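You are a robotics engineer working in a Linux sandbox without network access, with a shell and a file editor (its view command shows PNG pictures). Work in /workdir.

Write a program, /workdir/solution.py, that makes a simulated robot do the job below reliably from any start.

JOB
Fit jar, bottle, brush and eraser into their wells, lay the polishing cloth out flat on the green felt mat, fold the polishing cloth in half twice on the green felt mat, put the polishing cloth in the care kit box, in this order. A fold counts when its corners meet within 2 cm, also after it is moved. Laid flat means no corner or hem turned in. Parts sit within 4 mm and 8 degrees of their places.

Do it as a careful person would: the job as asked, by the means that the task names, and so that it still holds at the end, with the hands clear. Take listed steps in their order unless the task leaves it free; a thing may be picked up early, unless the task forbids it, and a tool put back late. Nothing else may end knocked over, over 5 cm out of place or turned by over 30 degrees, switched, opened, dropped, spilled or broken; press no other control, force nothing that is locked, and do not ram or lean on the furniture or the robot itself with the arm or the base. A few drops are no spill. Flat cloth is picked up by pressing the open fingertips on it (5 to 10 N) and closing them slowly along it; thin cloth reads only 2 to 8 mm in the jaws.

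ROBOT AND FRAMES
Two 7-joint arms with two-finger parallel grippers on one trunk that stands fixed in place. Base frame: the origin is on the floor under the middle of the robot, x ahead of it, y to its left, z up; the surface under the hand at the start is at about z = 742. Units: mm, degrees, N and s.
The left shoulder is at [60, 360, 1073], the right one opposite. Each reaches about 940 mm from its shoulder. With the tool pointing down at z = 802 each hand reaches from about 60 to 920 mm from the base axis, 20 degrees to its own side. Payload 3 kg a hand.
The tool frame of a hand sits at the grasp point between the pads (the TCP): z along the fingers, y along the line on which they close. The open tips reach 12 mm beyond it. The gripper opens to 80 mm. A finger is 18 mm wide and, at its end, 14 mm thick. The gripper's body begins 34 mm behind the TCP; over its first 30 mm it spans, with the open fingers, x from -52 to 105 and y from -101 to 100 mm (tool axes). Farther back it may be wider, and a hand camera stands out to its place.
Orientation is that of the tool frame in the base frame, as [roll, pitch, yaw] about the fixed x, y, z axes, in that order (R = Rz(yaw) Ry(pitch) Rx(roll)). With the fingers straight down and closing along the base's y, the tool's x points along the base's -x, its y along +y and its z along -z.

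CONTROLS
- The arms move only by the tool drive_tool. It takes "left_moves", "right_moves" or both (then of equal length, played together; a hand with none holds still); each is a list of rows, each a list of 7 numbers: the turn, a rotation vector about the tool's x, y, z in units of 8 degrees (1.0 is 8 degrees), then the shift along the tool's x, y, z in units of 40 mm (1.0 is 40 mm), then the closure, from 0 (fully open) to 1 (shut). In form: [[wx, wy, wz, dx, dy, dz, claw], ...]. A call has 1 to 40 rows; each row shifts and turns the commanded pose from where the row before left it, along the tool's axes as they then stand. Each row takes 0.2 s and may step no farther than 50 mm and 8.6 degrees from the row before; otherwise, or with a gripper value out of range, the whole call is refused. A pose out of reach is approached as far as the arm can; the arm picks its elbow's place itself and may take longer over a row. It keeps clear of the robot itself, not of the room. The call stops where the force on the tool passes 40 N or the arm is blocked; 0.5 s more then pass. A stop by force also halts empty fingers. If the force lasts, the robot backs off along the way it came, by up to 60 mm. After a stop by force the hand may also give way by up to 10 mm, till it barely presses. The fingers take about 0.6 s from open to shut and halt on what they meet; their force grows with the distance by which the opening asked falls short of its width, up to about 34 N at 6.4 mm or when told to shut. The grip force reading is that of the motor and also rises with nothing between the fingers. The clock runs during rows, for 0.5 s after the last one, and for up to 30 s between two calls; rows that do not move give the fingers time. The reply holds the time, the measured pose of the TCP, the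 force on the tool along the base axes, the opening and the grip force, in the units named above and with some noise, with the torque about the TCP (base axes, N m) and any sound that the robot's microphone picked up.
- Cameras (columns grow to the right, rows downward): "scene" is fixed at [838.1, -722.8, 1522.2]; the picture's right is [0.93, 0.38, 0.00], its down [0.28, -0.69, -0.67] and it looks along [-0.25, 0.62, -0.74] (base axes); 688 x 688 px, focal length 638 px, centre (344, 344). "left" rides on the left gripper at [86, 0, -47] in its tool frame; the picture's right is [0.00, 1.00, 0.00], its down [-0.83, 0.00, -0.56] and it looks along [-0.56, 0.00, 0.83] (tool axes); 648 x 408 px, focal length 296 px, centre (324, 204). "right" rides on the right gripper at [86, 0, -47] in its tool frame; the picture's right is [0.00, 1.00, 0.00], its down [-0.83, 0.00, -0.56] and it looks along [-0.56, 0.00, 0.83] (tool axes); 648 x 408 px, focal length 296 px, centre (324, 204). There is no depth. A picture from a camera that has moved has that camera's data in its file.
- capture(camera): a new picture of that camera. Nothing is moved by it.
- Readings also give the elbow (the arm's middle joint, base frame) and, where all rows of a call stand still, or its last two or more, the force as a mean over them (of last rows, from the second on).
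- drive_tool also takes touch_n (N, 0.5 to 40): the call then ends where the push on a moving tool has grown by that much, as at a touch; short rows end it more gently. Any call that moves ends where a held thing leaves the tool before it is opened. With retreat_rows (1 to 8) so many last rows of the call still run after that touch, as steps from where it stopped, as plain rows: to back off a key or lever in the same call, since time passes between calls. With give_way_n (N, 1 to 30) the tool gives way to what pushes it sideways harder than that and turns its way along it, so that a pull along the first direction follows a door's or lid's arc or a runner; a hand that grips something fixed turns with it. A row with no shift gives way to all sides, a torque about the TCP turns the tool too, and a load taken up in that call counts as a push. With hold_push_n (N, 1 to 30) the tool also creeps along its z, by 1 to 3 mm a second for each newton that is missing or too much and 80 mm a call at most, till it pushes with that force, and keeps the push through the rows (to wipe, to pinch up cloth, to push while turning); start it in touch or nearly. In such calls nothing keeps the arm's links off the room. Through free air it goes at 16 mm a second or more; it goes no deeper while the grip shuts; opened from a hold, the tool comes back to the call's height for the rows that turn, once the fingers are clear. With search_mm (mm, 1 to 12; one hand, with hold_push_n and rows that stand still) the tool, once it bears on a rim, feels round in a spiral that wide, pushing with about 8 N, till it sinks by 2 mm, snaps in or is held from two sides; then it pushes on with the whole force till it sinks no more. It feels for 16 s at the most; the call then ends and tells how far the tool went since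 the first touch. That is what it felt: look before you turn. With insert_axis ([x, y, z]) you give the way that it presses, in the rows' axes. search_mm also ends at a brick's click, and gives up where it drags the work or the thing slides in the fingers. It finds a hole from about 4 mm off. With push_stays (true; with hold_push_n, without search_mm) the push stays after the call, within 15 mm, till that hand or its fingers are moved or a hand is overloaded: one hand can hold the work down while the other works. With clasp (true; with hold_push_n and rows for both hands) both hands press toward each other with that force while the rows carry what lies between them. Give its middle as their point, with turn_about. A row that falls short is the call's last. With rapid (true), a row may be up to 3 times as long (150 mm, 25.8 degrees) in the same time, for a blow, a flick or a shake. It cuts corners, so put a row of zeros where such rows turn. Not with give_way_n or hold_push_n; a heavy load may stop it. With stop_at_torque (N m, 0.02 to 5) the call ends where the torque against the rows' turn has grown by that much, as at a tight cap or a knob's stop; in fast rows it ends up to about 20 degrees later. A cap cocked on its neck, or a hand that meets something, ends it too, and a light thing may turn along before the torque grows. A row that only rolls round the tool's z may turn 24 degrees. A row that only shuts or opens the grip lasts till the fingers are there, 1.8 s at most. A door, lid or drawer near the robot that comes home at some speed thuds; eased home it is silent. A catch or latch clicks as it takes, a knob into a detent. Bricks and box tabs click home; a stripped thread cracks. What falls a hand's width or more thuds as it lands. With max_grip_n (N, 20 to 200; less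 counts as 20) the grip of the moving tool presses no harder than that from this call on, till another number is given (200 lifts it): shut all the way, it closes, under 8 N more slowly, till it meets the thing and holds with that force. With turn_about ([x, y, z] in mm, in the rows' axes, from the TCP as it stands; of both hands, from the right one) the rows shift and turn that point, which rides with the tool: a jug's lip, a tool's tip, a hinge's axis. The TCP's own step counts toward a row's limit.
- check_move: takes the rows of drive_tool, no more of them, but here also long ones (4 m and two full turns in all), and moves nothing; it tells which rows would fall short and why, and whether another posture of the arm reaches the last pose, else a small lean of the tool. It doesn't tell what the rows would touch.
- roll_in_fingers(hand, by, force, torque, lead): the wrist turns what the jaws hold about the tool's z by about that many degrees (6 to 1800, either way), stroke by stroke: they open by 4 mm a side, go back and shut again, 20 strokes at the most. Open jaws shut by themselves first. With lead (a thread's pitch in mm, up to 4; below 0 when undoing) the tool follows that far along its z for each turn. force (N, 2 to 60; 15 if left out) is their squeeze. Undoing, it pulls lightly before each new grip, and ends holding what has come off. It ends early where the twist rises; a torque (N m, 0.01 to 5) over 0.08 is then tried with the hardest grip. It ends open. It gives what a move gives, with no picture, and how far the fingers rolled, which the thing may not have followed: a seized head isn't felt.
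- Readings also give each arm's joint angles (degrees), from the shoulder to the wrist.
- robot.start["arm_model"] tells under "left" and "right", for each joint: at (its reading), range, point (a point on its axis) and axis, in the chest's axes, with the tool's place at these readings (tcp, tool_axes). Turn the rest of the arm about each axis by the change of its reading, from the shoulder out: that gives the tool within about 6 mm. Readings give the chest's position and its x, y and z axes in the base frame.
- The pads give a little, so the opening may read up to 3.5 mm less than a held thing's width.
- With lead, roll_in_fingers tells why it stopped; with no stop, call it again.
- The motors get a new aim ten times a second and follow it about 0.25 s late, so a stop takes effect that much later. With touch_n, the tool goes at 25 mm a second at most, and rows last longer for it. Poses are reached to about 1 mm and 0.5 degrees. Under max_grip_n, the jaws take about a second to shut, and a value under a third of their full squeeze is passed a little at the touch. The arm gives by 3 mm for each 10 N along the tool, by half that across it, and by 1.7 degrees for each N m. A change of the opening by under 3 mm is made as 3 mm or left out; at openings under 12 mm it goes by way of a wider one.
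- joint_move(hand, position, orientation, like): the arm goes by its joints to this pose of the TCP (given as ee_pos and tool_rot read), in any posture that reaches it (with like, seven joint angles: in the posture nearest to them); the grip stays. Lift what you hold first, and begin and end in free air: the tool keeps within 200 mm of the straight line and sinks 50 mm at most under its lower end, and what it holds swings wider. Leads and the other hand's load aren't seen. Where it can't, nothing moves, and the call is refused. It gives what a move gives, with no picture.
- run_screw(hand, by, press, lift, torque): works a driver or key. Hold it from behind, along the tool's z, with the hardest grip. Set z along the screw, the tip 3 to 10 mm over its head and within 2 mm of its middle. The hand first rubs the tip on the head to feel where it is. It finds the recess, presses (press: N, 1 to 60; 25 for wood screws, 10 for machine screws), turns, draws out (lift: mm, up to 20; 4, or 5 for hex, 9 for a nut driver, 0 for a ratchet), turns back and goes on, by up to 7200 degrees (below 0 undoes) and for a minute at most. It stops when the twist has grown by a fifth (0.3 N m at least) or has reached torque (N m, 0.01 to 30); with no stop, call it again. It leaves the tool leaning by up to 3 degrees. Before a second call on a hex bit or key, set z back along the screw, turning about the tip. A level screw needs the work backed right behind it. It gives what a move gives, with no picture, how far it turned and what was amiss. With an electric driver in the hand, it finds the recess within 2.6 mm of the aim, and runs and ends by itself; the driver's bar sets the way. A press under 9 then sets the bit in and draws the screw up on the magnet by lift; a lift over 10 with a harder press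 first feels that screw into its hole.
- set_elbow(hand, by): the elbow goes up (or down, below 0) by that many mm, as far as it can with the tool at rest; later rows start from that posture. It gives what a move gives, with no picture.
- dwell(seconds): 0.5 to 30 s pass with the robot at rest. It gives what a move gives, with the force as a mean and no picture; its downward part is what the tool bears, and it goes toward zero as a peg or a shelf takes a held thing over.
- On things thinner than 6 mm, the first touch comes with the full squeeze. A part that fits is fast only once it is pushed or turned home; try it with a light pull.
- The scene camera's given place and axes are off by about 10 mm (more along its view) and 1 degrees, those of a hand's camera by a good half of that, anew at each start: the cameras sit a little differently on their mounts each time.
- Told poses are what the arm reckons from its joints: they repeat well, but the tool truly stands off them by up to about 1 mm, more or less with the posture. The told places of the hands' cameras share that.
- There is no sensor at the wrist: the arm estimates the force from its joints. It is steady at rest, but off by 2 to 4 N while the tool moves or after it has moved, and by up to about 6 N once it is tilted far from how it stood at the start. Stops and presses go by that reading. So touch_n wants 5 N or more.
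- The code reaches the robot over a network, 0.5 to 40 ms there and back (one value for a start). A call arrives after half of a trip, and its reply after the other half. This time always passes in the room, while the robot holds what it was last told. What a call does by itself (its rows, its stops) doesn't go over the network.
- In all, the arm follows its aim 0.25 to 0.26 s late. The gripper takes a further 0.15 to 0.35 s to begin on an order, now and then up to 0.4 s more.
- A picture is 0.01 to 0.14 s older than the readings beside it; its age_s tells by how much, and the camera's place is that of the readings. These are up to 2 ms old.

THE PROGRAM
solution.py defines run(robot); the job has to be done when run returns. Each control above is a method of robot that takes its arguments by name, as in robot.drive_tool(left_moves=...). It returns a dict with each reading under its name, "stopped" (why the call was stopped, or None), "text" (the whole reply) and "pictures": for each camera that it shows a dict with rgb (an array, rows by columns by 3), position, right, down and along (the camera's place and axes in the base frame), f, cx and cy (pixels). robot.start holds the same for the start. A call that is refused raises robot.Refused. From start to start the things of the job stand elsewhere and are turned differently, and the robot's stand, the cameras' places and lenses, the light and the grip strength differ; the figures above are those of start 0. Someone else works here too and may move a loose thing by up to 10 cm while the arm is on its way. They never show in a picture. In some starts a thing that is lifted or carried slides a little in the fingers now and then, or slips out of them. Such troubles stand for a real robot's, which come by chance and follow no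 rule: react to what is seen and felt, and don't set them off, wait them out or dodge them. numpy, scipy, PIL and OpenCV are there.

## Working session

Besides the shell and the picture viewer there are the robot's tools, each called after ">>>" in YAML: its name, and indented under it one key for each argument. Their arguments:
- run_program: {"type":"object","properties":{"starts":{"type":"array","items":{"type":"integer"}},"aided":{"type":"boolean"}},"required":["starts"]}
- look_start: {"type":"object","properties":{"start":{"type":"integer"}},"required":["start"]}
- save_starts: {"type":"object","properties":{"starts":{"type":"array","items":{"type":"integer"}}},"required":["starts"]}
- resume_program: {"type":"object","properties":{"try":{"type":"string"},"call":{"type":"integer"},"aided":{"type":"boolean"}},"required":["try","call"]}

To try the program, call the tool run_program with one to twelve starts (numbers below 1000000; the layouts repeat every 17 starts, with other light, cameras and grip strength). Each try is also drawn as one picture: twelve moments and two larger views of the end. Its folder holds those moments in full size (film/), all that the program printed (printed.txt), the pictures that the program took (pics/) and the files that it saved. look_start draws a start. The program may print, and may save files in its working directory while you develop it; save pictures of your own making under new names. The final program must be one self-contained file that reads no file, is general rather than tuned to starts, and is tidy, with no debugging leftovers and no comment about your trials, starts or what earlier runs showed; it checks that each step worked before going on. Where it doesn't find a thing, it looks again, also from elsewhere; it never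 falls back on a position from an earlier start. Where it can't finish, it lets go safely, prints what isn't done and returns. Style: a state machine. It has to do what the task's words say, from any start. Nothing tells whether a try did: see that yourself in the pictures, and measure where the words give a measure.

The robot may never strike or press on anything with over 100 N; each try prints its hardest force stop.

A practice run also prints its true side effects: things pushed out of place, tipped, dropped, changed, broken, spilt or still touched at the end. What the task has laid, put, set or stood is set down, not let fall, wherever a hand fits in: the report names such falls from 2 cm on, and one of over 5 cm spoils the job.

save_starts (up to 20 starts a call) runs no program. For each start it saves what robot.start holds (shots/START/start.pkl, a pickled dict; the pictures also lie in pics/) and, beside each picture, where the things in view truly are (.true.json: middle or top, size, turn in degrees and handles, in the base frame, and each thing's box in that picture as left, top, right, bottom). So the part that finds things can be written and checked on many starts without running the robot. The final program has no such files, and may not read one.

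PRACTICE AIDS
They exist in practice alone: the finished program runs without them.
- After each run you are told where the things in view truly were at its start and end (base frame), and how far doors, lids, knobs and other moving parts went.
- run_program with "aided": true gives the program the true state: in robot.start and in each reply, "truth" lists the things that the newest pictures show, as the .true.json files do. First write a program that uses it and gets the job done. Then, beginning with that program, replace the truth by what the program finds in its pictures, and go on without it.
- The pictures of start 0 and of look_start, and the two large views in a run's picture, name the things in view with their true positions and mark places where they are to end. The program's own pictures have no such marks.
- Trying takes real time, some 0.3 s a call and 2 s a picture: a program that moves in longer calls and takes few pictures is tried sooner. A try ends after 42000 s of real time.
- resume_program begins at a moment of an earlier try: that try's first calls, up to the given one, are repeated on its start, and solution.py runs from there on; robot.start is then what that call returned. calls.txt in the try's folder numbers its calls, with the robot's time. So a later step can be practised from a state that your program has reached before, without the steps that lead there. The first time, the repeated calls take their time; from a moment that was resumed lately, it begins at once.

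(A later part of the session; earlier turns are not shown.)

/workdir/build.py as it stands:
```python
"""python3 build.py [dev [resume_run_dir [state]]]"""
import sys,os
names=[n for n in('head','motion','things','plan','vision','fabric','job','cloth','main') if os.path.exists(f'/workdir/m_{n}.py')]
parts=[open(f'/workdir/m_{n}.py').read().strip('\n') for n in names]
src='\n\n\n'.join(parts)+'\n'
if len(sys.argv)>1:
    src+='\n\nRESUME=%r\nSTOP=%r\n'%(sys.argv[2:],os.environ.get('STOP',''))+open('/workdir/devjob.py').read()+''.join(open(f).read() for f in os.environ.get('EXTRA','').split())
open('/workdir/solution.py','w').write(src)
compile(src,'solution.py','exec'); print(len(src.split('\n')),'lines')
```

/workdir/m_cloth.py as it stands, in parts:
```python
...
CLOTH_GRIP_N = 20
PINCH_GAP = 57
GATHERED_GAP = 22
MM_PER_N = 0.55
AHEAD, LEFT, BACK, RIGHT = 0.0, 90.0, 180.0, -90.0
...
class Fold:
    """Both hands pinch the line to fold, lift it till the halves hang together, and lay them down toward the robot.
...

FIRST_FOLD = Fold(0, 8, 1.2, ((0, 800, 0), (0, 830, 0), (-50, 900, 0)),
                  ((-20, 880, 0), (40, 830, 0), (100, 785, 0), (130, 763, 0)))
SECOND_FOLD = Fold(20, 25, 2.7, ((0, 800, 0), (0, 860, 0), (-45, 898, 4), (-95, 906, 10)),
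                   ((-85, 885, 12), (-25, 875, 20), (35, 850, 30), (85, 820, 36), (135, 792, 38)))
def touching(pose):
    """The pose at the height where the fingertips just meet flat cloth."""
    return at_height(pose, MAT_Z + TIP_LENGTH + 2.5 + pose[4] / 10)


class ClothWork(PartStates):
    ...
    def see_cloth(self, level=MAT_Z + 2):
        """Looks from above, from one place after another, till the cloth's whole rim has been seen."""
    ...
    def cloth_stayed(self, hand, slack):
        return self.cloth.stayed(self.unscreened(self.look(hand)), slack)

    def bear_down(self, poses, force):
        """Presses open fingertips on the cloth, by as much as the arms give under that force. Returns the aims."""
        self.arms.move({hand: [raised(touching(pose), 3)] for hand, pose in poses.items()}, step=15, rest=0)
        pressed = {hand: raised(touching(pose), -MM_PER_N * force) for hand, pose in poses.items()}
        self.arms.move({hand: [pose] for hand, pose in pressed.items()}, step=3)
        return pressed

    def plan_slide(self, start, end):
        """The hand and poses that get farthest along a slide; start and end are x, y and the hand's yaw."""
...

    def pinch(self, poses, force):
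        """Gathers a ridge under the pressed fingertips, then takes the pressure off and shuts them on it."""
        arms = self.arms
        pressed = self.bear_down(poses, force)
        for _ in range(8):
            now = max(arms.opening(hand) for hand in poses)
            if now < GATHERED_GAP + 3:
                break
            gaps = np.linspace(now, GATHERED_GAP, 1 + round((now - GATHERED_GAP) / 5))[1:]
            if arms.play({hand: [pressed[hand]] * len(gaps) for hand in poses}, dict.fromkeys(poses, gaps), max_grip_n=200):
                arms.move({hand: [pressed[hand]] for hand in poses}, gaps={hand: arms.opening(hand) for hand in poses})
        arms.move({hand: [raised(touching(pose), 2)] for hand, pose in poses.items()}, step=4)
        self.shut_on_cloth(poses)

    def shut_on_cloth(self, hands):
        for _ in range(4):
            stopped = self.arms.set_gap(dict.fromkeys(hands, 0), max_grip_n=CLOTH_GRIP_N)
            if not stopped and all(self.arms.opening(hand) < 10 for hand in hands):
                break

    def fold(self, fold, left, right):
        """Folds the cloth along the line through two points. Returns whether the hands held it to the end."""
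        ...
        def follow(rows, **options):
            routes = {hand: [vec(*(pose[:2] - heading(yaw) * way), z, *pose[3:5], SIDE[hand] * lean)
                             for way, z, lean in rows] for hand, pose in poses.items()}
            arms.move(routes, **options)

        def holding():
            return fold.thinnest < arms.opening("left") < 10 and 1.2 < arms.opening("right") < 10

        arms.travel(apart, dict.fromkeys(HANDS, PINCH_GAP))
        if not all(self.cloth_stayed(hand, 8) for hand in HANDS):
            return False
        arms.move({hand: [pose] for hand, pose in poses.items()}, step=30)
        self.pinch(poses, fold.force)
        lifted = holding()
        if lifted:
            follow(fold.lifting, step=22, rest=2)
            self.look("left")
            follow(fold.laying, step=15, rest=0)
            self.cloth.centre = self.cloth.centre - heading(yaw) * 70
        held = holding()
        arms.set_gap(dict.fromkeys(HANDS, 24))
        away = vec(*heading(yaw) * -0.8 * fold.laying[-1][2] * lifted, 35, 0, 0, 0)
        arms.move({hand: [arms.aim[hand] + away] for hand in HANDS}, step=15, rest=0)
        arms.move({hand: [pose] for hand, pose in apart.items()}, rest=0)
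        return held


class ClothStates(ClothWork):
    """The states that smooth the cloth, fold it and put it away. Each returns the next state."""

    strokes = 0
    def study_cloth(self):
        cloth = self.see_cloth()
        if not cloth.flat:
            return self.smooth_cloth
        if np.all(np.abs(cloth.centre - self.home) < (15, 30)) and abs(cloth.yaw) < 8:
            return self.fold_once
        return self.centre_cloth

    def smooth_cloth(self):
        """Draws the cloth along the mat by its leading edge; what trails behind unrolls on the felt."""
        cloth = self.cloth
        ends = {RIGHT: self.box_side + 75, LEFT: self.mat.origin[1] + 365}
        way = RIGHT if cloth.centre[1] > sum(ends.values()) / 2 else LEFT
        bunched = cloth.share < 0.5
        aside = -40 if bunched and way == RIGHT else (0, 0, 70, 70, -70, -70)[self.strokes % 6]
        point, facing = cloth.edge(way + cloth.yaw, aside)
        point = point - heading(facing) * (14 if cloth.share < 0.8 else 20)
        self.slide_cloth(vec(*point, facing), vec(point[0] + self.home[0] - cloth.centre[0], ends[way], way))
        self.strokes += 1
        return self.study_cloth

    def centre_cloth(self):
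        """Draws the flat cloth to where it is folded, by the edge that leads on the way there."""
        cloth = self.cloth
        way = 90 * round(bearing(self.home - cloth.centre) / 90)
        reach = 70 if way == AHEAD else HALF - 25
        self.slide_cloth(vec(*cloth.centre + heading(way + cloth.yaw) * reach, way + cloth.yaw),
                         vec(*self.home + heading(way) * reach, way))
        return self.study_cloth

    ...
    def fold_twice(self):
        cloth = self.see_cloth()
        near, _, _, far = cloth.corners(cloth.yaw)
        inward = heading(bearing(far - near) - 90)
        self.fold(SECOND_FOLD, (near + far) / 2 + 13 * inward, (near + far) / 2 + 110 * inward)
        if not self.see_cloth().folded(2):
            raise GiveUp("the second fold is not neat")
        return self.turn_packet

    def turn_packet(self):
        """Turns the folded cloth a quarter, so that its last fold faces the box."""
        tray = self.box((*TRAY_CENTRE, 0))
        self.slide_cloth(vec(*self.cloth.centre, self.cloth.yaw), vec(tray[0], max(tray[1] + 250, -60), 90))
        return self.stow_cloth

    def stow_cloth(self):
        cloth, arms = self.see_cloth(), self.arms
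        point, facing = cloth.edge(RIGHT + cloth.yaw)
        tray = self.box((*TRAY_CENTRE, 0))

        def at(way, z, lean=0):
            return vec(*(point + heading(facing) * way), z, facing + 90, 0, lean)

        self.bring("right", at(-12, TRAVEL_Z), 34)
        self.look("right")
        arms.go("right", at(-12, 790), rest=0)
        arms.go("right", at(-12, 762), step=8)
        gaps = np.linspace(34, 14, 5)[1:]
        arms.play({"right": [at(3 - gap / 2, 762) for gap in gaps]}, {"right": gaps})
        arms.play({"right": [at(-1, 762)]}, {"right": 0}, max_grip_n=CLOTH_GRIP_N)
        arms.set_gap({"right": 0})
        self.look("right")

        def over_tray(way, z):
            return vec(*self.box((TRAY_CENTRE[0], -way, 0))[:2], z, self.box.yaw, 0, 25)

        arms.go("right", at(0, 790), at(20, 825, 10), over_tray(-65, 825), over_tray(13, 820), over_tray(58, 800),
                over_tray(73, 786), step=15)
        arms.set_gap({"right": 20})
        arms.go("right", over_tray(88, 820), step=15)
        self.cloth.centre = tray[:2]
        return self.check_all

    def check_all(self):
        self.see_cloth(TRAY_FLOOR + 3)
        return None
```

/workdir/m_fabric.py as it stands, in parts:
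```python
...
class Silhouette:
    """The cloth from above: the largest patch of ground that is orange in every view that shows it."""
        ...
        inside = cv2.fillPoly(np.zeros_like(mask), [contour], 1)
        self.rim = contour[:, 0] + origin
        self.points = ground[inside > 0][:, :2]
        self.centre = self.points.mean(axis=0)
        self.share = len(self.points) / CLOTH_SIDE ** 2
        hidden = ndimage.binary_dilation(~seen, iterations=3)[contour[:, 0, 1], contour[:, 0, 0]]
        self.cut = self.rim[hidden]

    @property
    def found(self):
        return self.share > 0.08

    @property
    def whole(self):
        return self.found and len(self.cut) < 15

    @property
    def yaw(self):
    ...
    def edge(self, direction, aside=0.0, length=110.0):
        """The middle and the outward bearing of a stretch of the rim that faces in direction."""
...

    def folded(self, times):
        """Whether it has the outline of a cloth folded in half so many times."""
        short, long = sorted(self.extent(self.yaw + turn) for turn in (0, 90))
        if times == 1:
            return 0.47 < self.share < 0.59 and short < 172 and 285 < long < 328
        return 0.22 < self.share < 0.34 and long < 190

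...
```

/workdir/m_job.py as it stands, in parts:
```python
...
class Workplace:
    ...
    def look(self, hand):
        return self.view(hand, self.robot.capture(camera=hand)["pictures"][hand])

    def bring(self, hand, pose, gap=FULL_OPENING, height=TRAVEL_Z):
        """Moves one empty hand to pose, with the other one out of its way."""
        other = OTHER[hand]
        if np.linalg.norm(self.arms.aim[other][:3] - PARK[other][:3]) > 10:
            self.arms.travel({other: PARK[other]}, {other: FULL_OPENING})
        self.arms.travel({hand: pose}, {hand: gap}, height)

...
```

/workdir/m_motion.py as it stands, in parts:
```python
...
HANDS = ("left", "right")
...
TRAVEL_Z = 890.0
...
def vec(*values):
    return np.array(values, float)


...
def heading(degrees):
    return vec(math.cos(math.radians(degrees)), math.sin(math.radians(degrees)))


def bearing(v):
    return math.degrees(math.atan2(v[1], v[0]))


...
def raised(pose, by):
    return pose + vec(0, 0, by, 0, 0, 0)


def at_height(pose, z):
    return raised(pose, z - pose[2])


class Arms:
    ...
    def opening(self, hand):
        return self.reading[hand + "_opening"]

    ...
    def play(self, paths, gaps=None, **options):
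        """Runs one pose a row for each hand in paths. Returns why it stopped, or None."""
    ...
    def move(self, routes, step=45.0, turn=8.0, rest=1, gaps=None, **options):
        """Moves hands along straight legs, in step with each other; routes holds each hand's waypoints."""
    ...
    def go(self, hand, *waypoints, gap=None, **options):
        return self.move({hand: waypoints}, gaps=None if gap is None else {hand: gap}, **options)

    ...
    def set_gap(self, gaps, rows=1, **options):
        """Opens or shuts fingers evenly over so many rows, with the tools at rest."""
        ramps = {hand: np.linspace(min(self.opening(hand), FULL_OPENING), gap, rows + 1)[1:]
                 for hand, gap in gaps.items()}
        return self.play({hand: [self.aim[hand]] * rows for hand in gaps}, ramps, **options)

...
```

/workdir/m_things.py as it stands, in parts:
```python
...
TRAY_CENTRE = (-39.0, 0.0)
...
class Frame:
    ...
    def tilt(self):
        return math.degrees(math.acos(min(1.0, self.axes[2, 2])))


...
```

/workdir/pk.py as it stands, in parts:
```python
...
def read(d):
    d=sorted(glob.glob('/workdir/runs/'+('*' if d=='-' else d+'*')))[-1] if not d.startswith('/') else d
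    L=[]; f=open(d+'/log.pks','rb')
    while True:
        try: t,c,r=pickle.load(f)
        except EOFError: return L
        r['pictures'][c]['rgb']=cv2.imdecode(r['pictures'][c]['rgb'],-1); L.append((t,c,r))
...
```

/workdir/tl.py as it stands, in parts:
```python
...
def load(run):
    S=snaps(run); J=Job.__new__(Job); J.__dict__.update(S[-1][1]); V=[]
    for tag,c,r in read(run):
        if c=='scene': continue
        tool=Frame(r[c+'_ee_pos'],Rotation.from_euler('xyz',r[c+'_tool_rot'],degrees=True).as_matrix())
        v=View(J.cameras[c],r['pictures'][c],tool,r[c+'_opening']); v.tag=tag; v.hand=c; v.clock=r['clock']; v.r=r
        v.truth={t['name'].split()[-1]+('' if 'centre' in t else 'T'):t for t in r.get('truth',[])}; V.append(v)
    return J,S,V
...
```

```bash
cd /workdir && python3 - <<'EOF'
import re
s=open('m_things.py').read()
s=s.replace("math.acos(min(1.0, self.axes[2, 2]))","math.acos(np.clip(self.axes[2, 2], -1, 1))")
open('m_things.py','w').write(s)

s=open('m_fabric.py').read()
a=s.index("    @property\n    def flat"); b=s.index("    def folded")
s=s[:a]+'''    def worst_corner(self):
        """Of the points where its edges would meet, the one farthest off the rim: how far, the point, its bearing."""
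        found = []
        for direction in self.yaw + np.arange(0, 360, 90):
            (first, facing), (second, turned_facing) = self.edge(direction, 80, 60), self.edge(direction + 90, -80, 60)
            normals = np.array([heading(facing), heading(turned_facing)])
            point = np.linalg.lstsq(normals, np.sum(normals * (first, second), axis=1), rcond=None)[0]
            found.append((np.linalg.norm(self.rim - point, axis=1).min(), point, direction + 45))
        return max(found, key=lambda corner: corner[0])

    @property
    def spread(self):
        return self.share > 0.985

    @property
    def flat(self):
        return self.spread and self.worst_corner()[0] < 7

'''+s[b:]
open('m_fabric.py','w').write(s)

s=open('m_cloth.py').read()
s=s.replace('''FIRST_FOLD = Fold(0, 8, 1.2, ((0, 800, 0), (0, 830, 0), (-50, 900, 0)),
                  ((-20, 880, 0), (40, 830, 0), (100, 785, 0), (130, 763, 0)))''','''FIRST_FOLD = Fold(0, 8, 1.2, ((0, 800, 0), (0, 830, 0), (-70, 900, 0)),
                  ((-65, 887, 5), (-15, 877, 15), (45, 845, 25), (95, 808, 30), (125, 784, 30)))''')
a=s.index("    def pinch(self"); b=s.index("    def shut_on_cloth")
s=s[:a]+'''    def work_fingers(self, poses_at, goal):
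        """Takes pressed fingers slowly to an opening; poses_at(opening) gives the hands' poses on the way."""
        arms, hands = self.arms, list(poses_at(goal))
        for _ in range(8):
            now = max((arms.opening(hand) for hand in hands), key=lambda opening: abs(opening - goal))
            if abs(now - goal) < 3:
                break
            gaps = np.linspace(now, goal, 1 + round(abs(now - goal) / 5))[1:]
            paths = {hand: [poses_at(gap)[hand] for gap in gaps] for hand in hands}
            if arms.play(paths, dict.fromkeys(hands, gaps), max_grip_n=200):
                gaps = {hand: arms.opening(hand) for hand in hands}
                arms.move({hand: [poses_at(gaps[hand])[hand]] for hand in hands}, gaps=gaps)

    def pinch(self, poses, force):
        """Gathers a ridge under the pressed fingertips, then takes the pressure off and shuts them on it."""
        pressed = self.bear_down(poses, force)
        self.work_fingers(lambda gap: pressed, GATHERED_GAP)
        for _ in range(3):
            if not self.arms.move({hand: [raised(touching(pose), 2)] for hand, pose in poses.items()}, step=4):
                break
        self.shut_on_cloth(poses)

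    def unpinch(self, poses, force):
        """Lets a pinched ridge go and spreads it flat again."""
        self.arms.set_gap(dict.fromkeys(poses, GATHERED_GAP))
        pressed = self.bear_down(poses, force)
        self.work_fingers(lambda gap: pressed, PINCH_GAP)

'''+s[b:]
s=s.replace('''        lifted = holding()
        if lifted:
            follow(fold.lifting, step=22, rest=2)
            self.look("left")
            follow(fold.laying, step=15, rest=0)
            self.cloth.centre = self.cloth.centre - heading(yaw) * 70
        held = holding()
        arms.set_gap(dict.fromkeys(HANDS, 24))
        away = vec(*heading(yaw) * -0.8 * fold.laying[-1][2] * lifted, 35, 0, 0, 0)
''','''        held = holding()
        if held:
            follow(fold.lifting, step=22, rest=2)
            self.look("left")
            follow(fold.laying, step=15, rest=0)
            arms.set_gap(dict.fromkeys(HANDS, 24))
            self.cloth.centre = self.cloth.centre - heading(yaw) * 70
        else:
            self.unpinch(poses, fold.force)
        away = vec(*heading(yaw) * -30 * held, 35, 0, 0, 0)
''')
s=s.replace("SECOND_FOLD = Fold(20, 25, 2.7,","SECOND_FOLD = Fold(20, 25, 2.9,")
s=s.replace('''        if not cloth.flat:
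            return self.smooth_cloth
''','''        if not cloth.spread:
            return self.smooth_cloth
        if not cloth.flat:
            return self.free_corner
''')
s=s.replace("(14 if cloth.share < 0.8 else 20)","FIRST_INSET if bunched else point - heading(facing) * 18")
s=s.replace('''    def centre_cloth(self):''','''    def free_corner(self):
        """Lifts the cloth beside a corner that is turned in, so that it falls free, and lays it down trailing."""
        _, corner, outward = self.cloth.worst_corner()
        spot = corner - 43 * heading(outward - 45) - 35 * heading(outward + 45)
        plan = self.plan_slide(vec(*spot, outward + 45), vec(*spot + 30 * heading(outward), outward + 45))
        if plan is None:
            return self.smooth_cloth
        hand, first, last = plan
        self.bring(hand, at_height(first, TRAVEL_Z), PINCH_GAP)
        if self.cloth_stayed(hand, 8):
            self.arms.go(hand, raised(first, 45), rest=0)
            self.pinch({hand: first}, FIRST_FOLD.force)
            self.arms.go(hand, raised(first, 30), raised(last, 75), step=15, rest=2)
            self.look(hand)
            self.arms.go(hand, raised(last, 50), raised(first, 15), raised(first, 2), step=10, rest=0)
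            self.unpinch({hand: first}, FIRST_FOLD.force)
            self.arms.go(hand, raised(first, 50), step=30, rest=0)
        return self.study_cloth

    def centre_cloth(self):''')
s=s.replace('''        self.fold(SECOND_FOLD, (near + far) / 2 + 13 * inward, (near + far) / 2 + 110 * inward)
''','''        if not self.fold(SECOND_FOLD, (near + far) / 2 + INSET * inward, (near + far) / 2 + (INSET + 97) * inward):
            return self.fold_twice
''')
s=s.replace("vec(tray[0], max(tray[1] + 250, -60), 90))","vec(tray[0], self.box_side + 130, 90))")
a=s.index("    def stow_cloth"); b=s.index("    def check_all")
s=s[:a]+'''    def stow_cloth(self):
        cloth, arms = self.see_cloth(), self.arms
        point, facing = cloth.edge(RIGHT + cloth.yaw, -ASIDE)
        tray = self.box((*TRAY_CENTRE, 0))

        def at(way, z, lean=4):
            return vec(*(point + heading(facing) * way), z, facing + 90, 0, lean)

        first = at(4 - DEPTH / 2, TRAVEL_Z)
        self.bring("right", first, DEPTH + 8)
        self.look("right")
        arms.go("right", at_height(first, 800), rest=0)
        height = self.bear_down({"right": first}, PIN_N)["right"][2]
        self.work_fingers(lambda gap: {"right": at(gap / 2 - DEPTH, height)}, 18)
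        arms.go("right", at(6 - DEPTH, 760), step=4)
        self.shut_on_cloth(["right"])
        self.look("right")

        def over_tray(way, z):
            return vec(*self.box((TRAY_CENTRE[0] - ASIDE, -way, 0))[:2], z, self.box.yaw, 0, 30)

        arms.go("right", at(10 - DEPTH, 785), at(30 - DEPTH, CARRY_Z, 20), over_tray(-65, CARRY_Z), step=15)
        self.look("right")
        arms.go("right", over_tray(13, CARRY_Z), over_tray(45, 805), over_tray(60, 790), step=15)
        self.look("right")
        arms.set_gap({"right": 24})
        arms.go("right", over_tray(80, 825), step=15)
        self.cloth.centre = tray[:2]
        return self.check_all

'''+s[b:]
s=s.replace("PINCH_GAP = 57\n","PINCH_GAP = 57\nFIRST_INSET, INSET, DEPTH, ASIDE, PIN_N, CARRY_Z = 18, 20, 38, 0, 4, 812\n")
open('m_cloth.py','w').write(s)
open('x3.py','w').write('''
N=int(os.getcwd().split('start')[-1])%12
FIRST_INSET=(18,18,18,18,18,18,21,21,21,11,11,11)[N]
INSET=(20,24)[N%2]
DEPTH=(32,42,52)[N%3]
ASIDE=(0,12)[N//3%2]
print('VARIANT',FIRST_INSET,INSET,DEPTH,ASIDE)
''')
EOF
grep -n "FIRST_INSET if" m_cloth.py; cat > t12.py <<'EOF'
from tl import *
for run,ix in (('068_start37',(38,43,59)),('068_start38',(44,)),('068_start42',(38,)),('068_start39',(49,)),('068_start44',(44,))):
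    J,S,V=load(run)
    for i in range(len(V)):
        if V[i].tag!='study_cloth': continue
        s=Silhouette([V[i]],J.mat.origin)
        if s.whole and s.spread: print(run,i,'%.3f'%s.share,[np.round(x,1) for x in s.worst_corner()])
EOF
python3 t12.py; EXTRA=x3.py python3 build.py dev
```

```text
200:        point = point - heading(facing) * FIRST_INSET if bunched else point - heading(facing) * 18
068_start37 38 1.011 [np.float64(14.9), array([502.5, -74.4]), np.float64(215.0)]
068_start37 43 1.021 [np.float64(15.0), array([ 501.3, -111.9]), np.float64(227.7)]
068_start37 45 1.019 [np.float64(13.8), array([495.4, 109.9]), np.float64(225.0)]
068_start37 47 1.021 [np.float64(14.4), array([ 508.2, -102.7]), np.float64(225.0)]
068_start37 49 1.023 [np.float64(13.7), array([512.7, 104.8]), np.float64(225.0)]
068_start37 51 1.023 [np.float64(14.6), array([509. , -78.9]), np.float64(219.6)]
068_start37 53 1.027 [np.float64(13.6), array([507.1, 124.9]), np.float64(221.6)]
068_start37 55 1.026 [np.float64(14.5), array([ 501.6, -112.1]), np.float64(227.7)]
068_start37 57 1.020 [np.float64(13.5), array([497.6, 108.6]), np.float64(225.0)]
068_start37 59 1.024 [np.float64(14.1), array([ 509. , -104.3]), np.float64(225.0)]
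068_start38 44 1.011 [np.float64(13.4), array([ 507.3, -133.9]), np.float64(220.0)]
068_start38 49 1.020 [np.float64(12.3), array([ 502.4, -211.7]), np.float64(228.2)]
068_start38 54 1.022 [np.float64(13.3), array([ 509.4, -202.3]), np.float64(225.0)]
068_start38 59 1.025 [np.float64(13.3), array([ 509. , -149.9]), np.float64(221.4)]
068_start38 64 1.024 [np.float64(12.7), array([ 503.2, -213.1]), np.float64(231.3)]
068_start38 69 1.024 [np.float64(12.8), array([ 511.5, -210. ]), np.float64(227.7)]
068_start42 38 1.021 [np.float64(1.1), array([ 555.1, -105.3]), np.float64(223.2)]
068_start39 49 1.010 [np.float64(0.7), array([ 806.3, -121.1]), np.float64(314.6)]
068_start44 42 1.010 [np.float64(1.0), array([ 515. , -148.7]), np.float64(225.0)]
068_start44 44 1.013 [np.float64(1.2), array([790.7,  43.2]), np.float64(309.3)]
1709 lines
```

```bash
cd /workdir && ls && wc -l m_*.py devjob.py x3.py solution.py && cat x3.py
```

```text
__pycache__
build.py
dev.py
dev_drop.py
devjob.py
ed.py
geo.py
lib0.py
lp.py
m_cloth.py
m_fabric.py
m_head.py
m_job.py
m_main.py
m_motion.py
m_plan.py
m_things.py
m_vision.py
mont.py
mp.py
old_cloth1.txt
pics
pk.py
rect.py
runs
s1.py
shots
sm.py
solution.py
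start0
t1.py
t10.py
t11.py
t12.py
t2.py
t3.py
t4.py
t5.py
t6.py
t7.py
t8.py
t9.py
t_plan.py
tl.py
tv.py
tv2.py
tv3.py
tv4.py
v
v2.sh
vw.py
x1.py
x2.py
x3.py
zm.py
   293 m_cloth.py
    97 m_fabric.py
    13 m_head.py
   347 m_job.py
    21 m_main.py
   168 m_motion.py
   174 m_plan.py
    86 m_things.py
   414 m_vision.py
    71 devjob.py
     7 x3.py
  1708 solution.py
  3399 total

N=int(os.getcwd().split('start')[-1])%12
FIRST_INSET=(18,18,18,18,18,18,21,21,21,11,11,11)[N]
INSET=(20,24)[N%2]
DEPTH=(32,42,52)[N%3]
ASIDE=(0,12)[N//3%2]
print('VARIANT',FIRST_INSET,INSET,DEPTH,ASIDE)
```

```bash
cd /workdir && cat m_cloth.py m_main.py
```

```text
# ---------------------------------------------------------------------------
# The cloth
# ---------------------------------------------------------------------------

HALF = CLOTH_SIDE / 2
SLIDE_N = 6
CLOTH_GRIP_N = 20
PINCH_GAP = 57
FIRST_INSET, INSET, DEPTH, ASIDE, PIN_N, CARRY_Z = 18, 20, 38, 0, 4, 812
GATHERED_GAP = 22
MM_PER_N = 0.55
AHEAD, LEFT, BACK, RIGHT = 0.0, 90.0, 180.0, -90.0
SIDE = {"left": 1, "right": -1}
PRESSING_HAND = np.vstack([HAND_BODY, finger_points(FULL_OPENING)])


@dataclass(frozen=True)
class Fold:
    """Both hands pinch the line to fold, lift it till the halves hang together, and lay them down toward the robot.

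    Each row of lifting and laying holds the way toward the robot, the height and the lean of the fingers.
    """
    pitch: float
    force: float
    thinnest: float
    lifting: tuple
    laying: tuple


FIRST_FOLD = Fold(0, 8, 1.2, ((0, 800, 0), (0, 830, 0), (-70, 900, 0)),
                  ((-65, 887, 5), (-15, 877, 15), (45, 845, 25), (95, 808, 30), (125, 784, 30)))
SECOND_FOLD = Fold(20, 25, 2.9, ((0, 800, 0), (0, 860, 0), (-45, 898, 4), (-95, 906, 10)),
                   ((-85, 885, 12), (-25, 875, 20), (35, 850, 30), (85, 820, 36), (135, 792, 38)))


def touching(pose):
    """The pose at the height where the fingertips just meet flat cloth."""
    return at_height(pose, MAT_Z + TIP_LENGTH + 2.5 + pose[4] / 10)


class ClothWork(PartStates):
    """Looking at the cloth, sliding it and pinching it."""

    cloth = None

    @property
    def home(self):
        """Where the cloth's middle should be for folding."""
        return vec(self.mat.origin[0] - MAT_SIZE[0] / 2 + HALF + 17, max(0.0, self.box_side + 195))

    @property
    def box_side(self):
        return self.box.origin[1] + BOX_SIZE[1] / 2

    def see_cloth(self, level=MAT_Z + 2):
        """Looks from above, from one place after another, till the cloth's whole rim has been seen."""
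        target = self.cloth.centre if self.cloth else self.mat((0, 270, 0))[:2]
        views = []
        for turn, elsewhere in ((0, (0, 0)), (40, (0, 300)), (-40, (-60, -300)), (0, (-250, 0)), (70, (0, 0))):
            views.append(self.unscreened(self.look_at(target - (40, 0), 1030, turn)))
            cloth = Silhouette(views, self.mat.origin, level)
            if cloth.whole:
                self.cloth = cloth
                return cloth
            target = (cloth.centre + cloth.cut.mean(axis=0)) / 2 if cloth.found else self.mat((*elsewhere, 0))[:2]
        raise GiveUp("the cloth was not found")

    def cloth_stayed(self, hand, slack):
        return self.cloth.stayed(self.unscreened(self.look(hand)), slack)

    def bear_down(self, poses, force):
        """Presses open fingertips on the cloth, by as much as the arms give under that force. Returns the aims."""
        self.arms.move({hand: [raised(touching(pose), 3)] for hand, pose in poses.items()}, step=15, rest=0)
        pressed = {hand: raised(touching(pose), -MM_PER_N * force) for hand, pose in poses.items()}
        self.arms.move({hand: [pose] for hand, pose in pressed.items()}, step=3)
        return pressed

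    def plan_slide(self, start, end):
        """The hand and poses that get farthest along a slide; start and end are x, y and the hand's yaw."""
        fence = Obstacle(self.mat @ Frame.upright(0, MAT_SIZE[1] / 2 + 115, 0, 0), (500, 100), 0, TRAVEL_Z)
        obstacles, choices = self.obstacles() + [fence], []
        for hand, flip, pitch in product(HANDS, (-180, 0, 180), (0, 10, 18)):
            poses = [touching(vec(x, y, 0, yaw + flip, pitch, 0)) for x, y, yaw in np.linspace(start, end, 21)]
            margins = [min(reach_margin(hand, pose), 3 * clearance(Frame.of_tool(pose)(PRESSING_HAND), obstacles) - 15)
                       for pose in poses]
            count = next((k for k, margin in enumerate(margins) if margin < 0), len(poses))
            if count > 1:
                twist = abs(poses[count // 2][3] - bearing(poses[count // 2][:2] - SHOULDERS[hand][:2]))
                merit = count - pitch / 20 + min(40, *margins[:count]) / 40 - twist / 400
                choices.append((merit, hand, poses[0], poses[count - 1]))
        return max(choices, key=lambda choice: choice[0])[1:] if choices else None

    def slide_cloth(self, start, end):
        """Presses the open fingertips on the cloth and slides it over the mat, if it still lies where it did."""
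        plan, arms = self.plan_slide(start, end), self.arms
        if plan is None:
            return
        hand, first, last = plan
        self.bring(hand, at_height(first, TRAVEL_Z))
        if not self.cloth_stayed(hand, 20):
            return
        arms.go(hand, raised(first, 45), rest=0)
        height = self.bear_down({hand: first}, SLIDE_N)[hand][2]
        arms.go(hand, at_height(last, height), step=25, turn=5, rest=0)
        arms.go(hand, raised(arms.aim[hand], 50), step=30, rest=0)
        self.cloth.centre = self.cloth.centre + (last - first)[:2] * 0.8

    def work_fingers(self, poses_at, goal):
        """Takes pressed fingers slowly to an opening; poses_at(opening) gives the hands' poses on the way."""
        arms, hands = self.arms, list(poses_at(goal))
        for _ in range(8):
            now = max((arms.opening(hand) for hand in hands), key=lambda opening: abs(opening - goal))
            if abs(now - goal) < 3:
                break
            gaps = np.linspace(now, goal, 1 + round(abs(now - goal) / 5))[1:]
            paths = {hand: [poses_at(gap)[hand] for gap in gaps] for hand in hands}
            if arms.play(paths, dict.fromkeys(hands, gaps), max_grip_n=200):
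                gaps = {hand: arms.opening(hand) for hand in hands}
                arms.move({hand: [poses_at(gaps[hand])[hand]] for hand in hands}, gaps=gaps)

    def pinch(self, poses, force):
        """Gathers a ridge under the pressed fingertips, then takes the pressure off and shuts them on it."""
        pressed = self.bear_down(poses, force)
        self.work_fingers(lambda gap: pressed, GATHERED_GAP)
        for _ in range(3):
            if not self.arms.move({hand: [raised(touching(pose), 2)] for hand, pose in poses.items()}, step=4):
                break
        self.shut_on_cloth(poses)

    def unpinch(self, poses, force):
        """Lets a pinched ridge go and spreads it flat again."""
        self.arms.set_gap(dict.fromkeys(poses, GATHERED_GAP))
        pressed = self.bear_down(poses, force)
        self.work_fingers(lambda gap: pressed, PINCH_GAP)

    def shut_on_cloth(self, hands):
        for _ in range(4):
            stopped = self.arms.set_gap(dict.fromkeys(hands, 0), max_grip_n=CLOTH_GRIP_N)
            if not stopped and all(self.arms.opening(hand) < 10 for hand in hands):
                break

    def fold(self, fold, left, right):
        """Folds the cloth along the line through two points. Returns whether the hands held it to the end."""
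        arms, yaw = self.arms, bearing(left - right) - 90
        poses = {hand: vec(*point, MAT_Z + 45, yaw - 90 * SIDE[hand], fold.pitch, -SIDE[hand] * fold.force / 32)
                 for hand, point in zip(HANDS, (left, right))}
        apart = {hand: at_height(pose, TRAVEL_Z) - vec(*heading(pose[3]) * 50, 0, 0, 0, 0) for hand, pose in poses.items()}

        def follow(rows, **options):
            routes = {hand: [vec(*(pose[:2] - heading(yaw) * way), z, *pose[3:5], SIDE[hand] * lean)
                             for way, z, lean in rows] for hand, pose in poses.items()}
            arms.move(routes, **options)

        def holding():
            return fold.thinnest < arms.opening("left") < 10 and 1.2 < arms.opening("right") < 10

        arms.travel(apart, dict.fromkeys(HANDS, PINCH_GAP))
        if not all(self.cloth_stayed(hand, 8) for hand in HANDS):
            return False
        arms.move({hand: [pose] for hand, pose in poses.items()}, step=30)
        self.pinch(poses, fold.force)
        held = holding()
        if held:
            follow(fold.lifting, step=22, rest=2)
            self.look("left")
            follow(fold.laying, step=15, rest=0)
            arms.set_gap(dict.fromkeys(HANDS, 24))
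            self.cloth.centre = self.cloth.centre - heading(yaw) * 70
        else:
            self.unpinch(poses, fold.force)
        away = vec(*heading(yaw) * -30 * held, 35, 0, 0, 0)
        arms.move({hand: [arms.aim[hand] + away] for hand in HANDS}, step=15, rest=0)
        arms.move({hand: [pose] for hand, pose in apart.items()}, rest=0)
        return held


class ClothStates(ClothWork):
    """The states that smooth the cloth, fold it and put it away. Each returns the next state."""

    strokes = 0

    def study_cloth(self):
        cloth = self.see_cloth()
        if not cloth.spread:
            return self.smooth_cloth
        if not cloth.flat:
            return self.free_corner
        if np.all(np.abs(cloth.centre - self.home) < (15, 30)) and abs(cloth.yaw) < 8:
            return self.fold_once
        return self.centre_cloth

    def smooth_cloth(self):
        """Draws the cloth along the mat by its leading edge; what trails behind unrolls on the felt."""
        cloth = self.cloth
        ends = {RIGHT: self.box_side + 75, LEFT: self.mat.origin[1] + 365}
        way = RIGHT if cloth.centre[1] > sum(ends.values()) / 2 else LEFT
        bunched = cloth.share < 0.5
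        aside = -40 if bunched and way == RIGHT else (0, 0, 70, 70, -70, -70)[self.strokes % 6]
        point, facing = cloth.edge(way + cloth.yaw, aside)
        point = point - heading(facing) * FIRST_INSET if bunched else point - heading(facing) * 18
        self.slide_cloth(vec(*point, facing), vec(point[0] + self.home[0] - cloth.centre[0], ends[way], way))
        self.strokes += 1
        return self.study_cloth

    def free_corner(self):
        """Lifts the cloth beside a corner that is turned in, so that it falls free, and lays it down trailing."""
        _, corner, outward = self.cloth.worst_corner()
        spot = corner - 43 * heading(outward - 45) - 35 * heading(outward + 45)
        plan = self.plan_slide(vec(*spot, outward + 45), vec(*spot + 30 * heading(outward), outward + 45))
        if plan is None:
            return self.smooth_cloth
        hand, first, last = plan
        self.bring(hand, at_height(first, TRAVEL_Z), PINCH_GAP)
        if self.cloth_stayed(hand, 8):
            self.arms.go(hand, raised(first, 45), rest=0)
            self.pinch({hand: first}, FIRST_FOLD.force)
            self.arms.go(hand, raised(first, 30), raised(last, 75), step=15, rest=2)
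            self.look(hand)
            self.arms.go(hand, raised(last, 50), raised(first, 15), raised(first, 2), step=10, rest=0)
            self.unpinch({hand: first}, FIRST_FOLD.force)
            self.arms.go(hand, raised(first, 50), step=30, rest=0)
        return self.study_cloth

    def centre_cloth(self):
        """Draws the flat cloth to where it is folded, by the edge that leads on the way there."""
        cloth = self.cloth
        way = 90 * round(bearing(self.home - cloth.centre) / 90)
        reach = 70 if way == AHEAD else HALF - 25
        self.slide_cloth(vec(*cloth.centre + heading(way + cloth.yaw) * reach, way + cloth.yaw),
                         vec(*self.home + heading(way) * reach, way))
        return self.study_cloth

    def fold_once(self):
        near_left, near_right, far_right, far_left = self.cloth.corners(self.cloth.yaw)
        left, right = (near_left + far_left) / 2, (near_right + far_right) / 2
        inward = 35 * unit(right - left)
        self.fold(FIRST_FOLD, left + inward, right - inward)
        return self.turn_strip if self.see_cloth().folded(1) else self.study_cloth

    def turn_strip(self):
        """Turns the once folded cloth a quarter, so that its open side faces left."""
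        self.slide_cloth(vec(*self.cloth.centre, self.cloth.yaw), vec(*self.home, 90))
        return self.fold_twice

    def fold_twice(self):
        cloth = self.see_cloth()
        near, _, _, far = cloth.corners(cloth.yaw)
        inward = heading(bearing(far - near) - 90)
        if not self.fold(SECOND_FOLD, (near + far) / 2 + INSET * inward, (near + far) / 2 + (INSET + 97) * inward):
            return self.fold_twice
        if not self.see_cloth().folded(2):
            raise GiveUp("the second fold is not neat")
        return self.turn_packet

    def turn_packet(self):
        """Turns the folded cloth a quarter, so that its last fold faces the box."""
        tray = self.box((*TRAY_CENTRE, 0))
        self.slide_cloth(vec(*self.cloth.centre, self.cloth.yaw), vec(tray[0], self.box_side + 130, 90))
        return self.stow_cloth

    def stow_cloth(self):
        cloth, arms = self.see_cloth(), self.arms
        point, facing = cloth.edge(RIGHT + cloth.yaw, -ASIDE)
        tray = self.box((*TRAY_CENTRE, 0))

        def at(way, z, lean=4):
            return vec(*(point + heading(facing) * way), z, facing + 90, 0, lean)

        first = at(4 - DEPTH / 2, TRAVEL_Z)
        self.bring("right", first, DEPTH + 8)
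        self.look("right")
        arms.go("right", at_height(first, 800), rest=0)
        height = self.bear_down({"right": first}, PIN_N)["right"][2]
        self.work_fingers(lambda gap: {"right": at(gap / 2 - DEPTH, height)}, 18)
        arms.go("right", at(6 - DEPTH, 760), step=4)
        self.shut_on_cloth(["right"])
        self.look("right")

        def over_tray(way, z):
            return vec(*self.box((TRAY_CENTRE[0] - ASIDE, -way, 0))[:2], z, self.box.yaw, 0, 30)

        arms.go("right", at(10 - DEPTH, 785), at(30 - DEPTH, CARRY_Z, 20), over_tray(-65, CARRY_Z), step=15)
        self.look("right")
        arms.go("right", over_tray(13, CARRY_Z), over_tray(45, 805), over_tray(60, 790), step=15)
        self.look("right")
        arms.set_gap({"right": 24})
        arms.go("right", over_tray(80, 825), step=15)
        self.cloth.centre = tray[:2]
        return self.check_all

    def check_all(self):
        self.see_cloth(TRAY_FLOOR + 3)
        return None
class Job(ClothStates):
    """Runs the states one after another, each a limited number of times."""

    VISITS = 14

    def run(self, state):
        visits = Counter()
        try:
            while state:
                visits[state.__name__, self.part] += 1
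                if visits[state.__name__, self.part] > self.VISITS and state != self.choose_part:
                    raise GiveUp(f"{state.__name__} does not succeed")
                state = state()
        except (GiveUp, self.robot.Refused) as reason:
            print("Stopped:", reason)
        self.arms.travel(PARK, dict.fromkeys(HANDS, FULL_OPENING))


def run(robot):
    job = Job(robot)
    job.run(job.survey)
```

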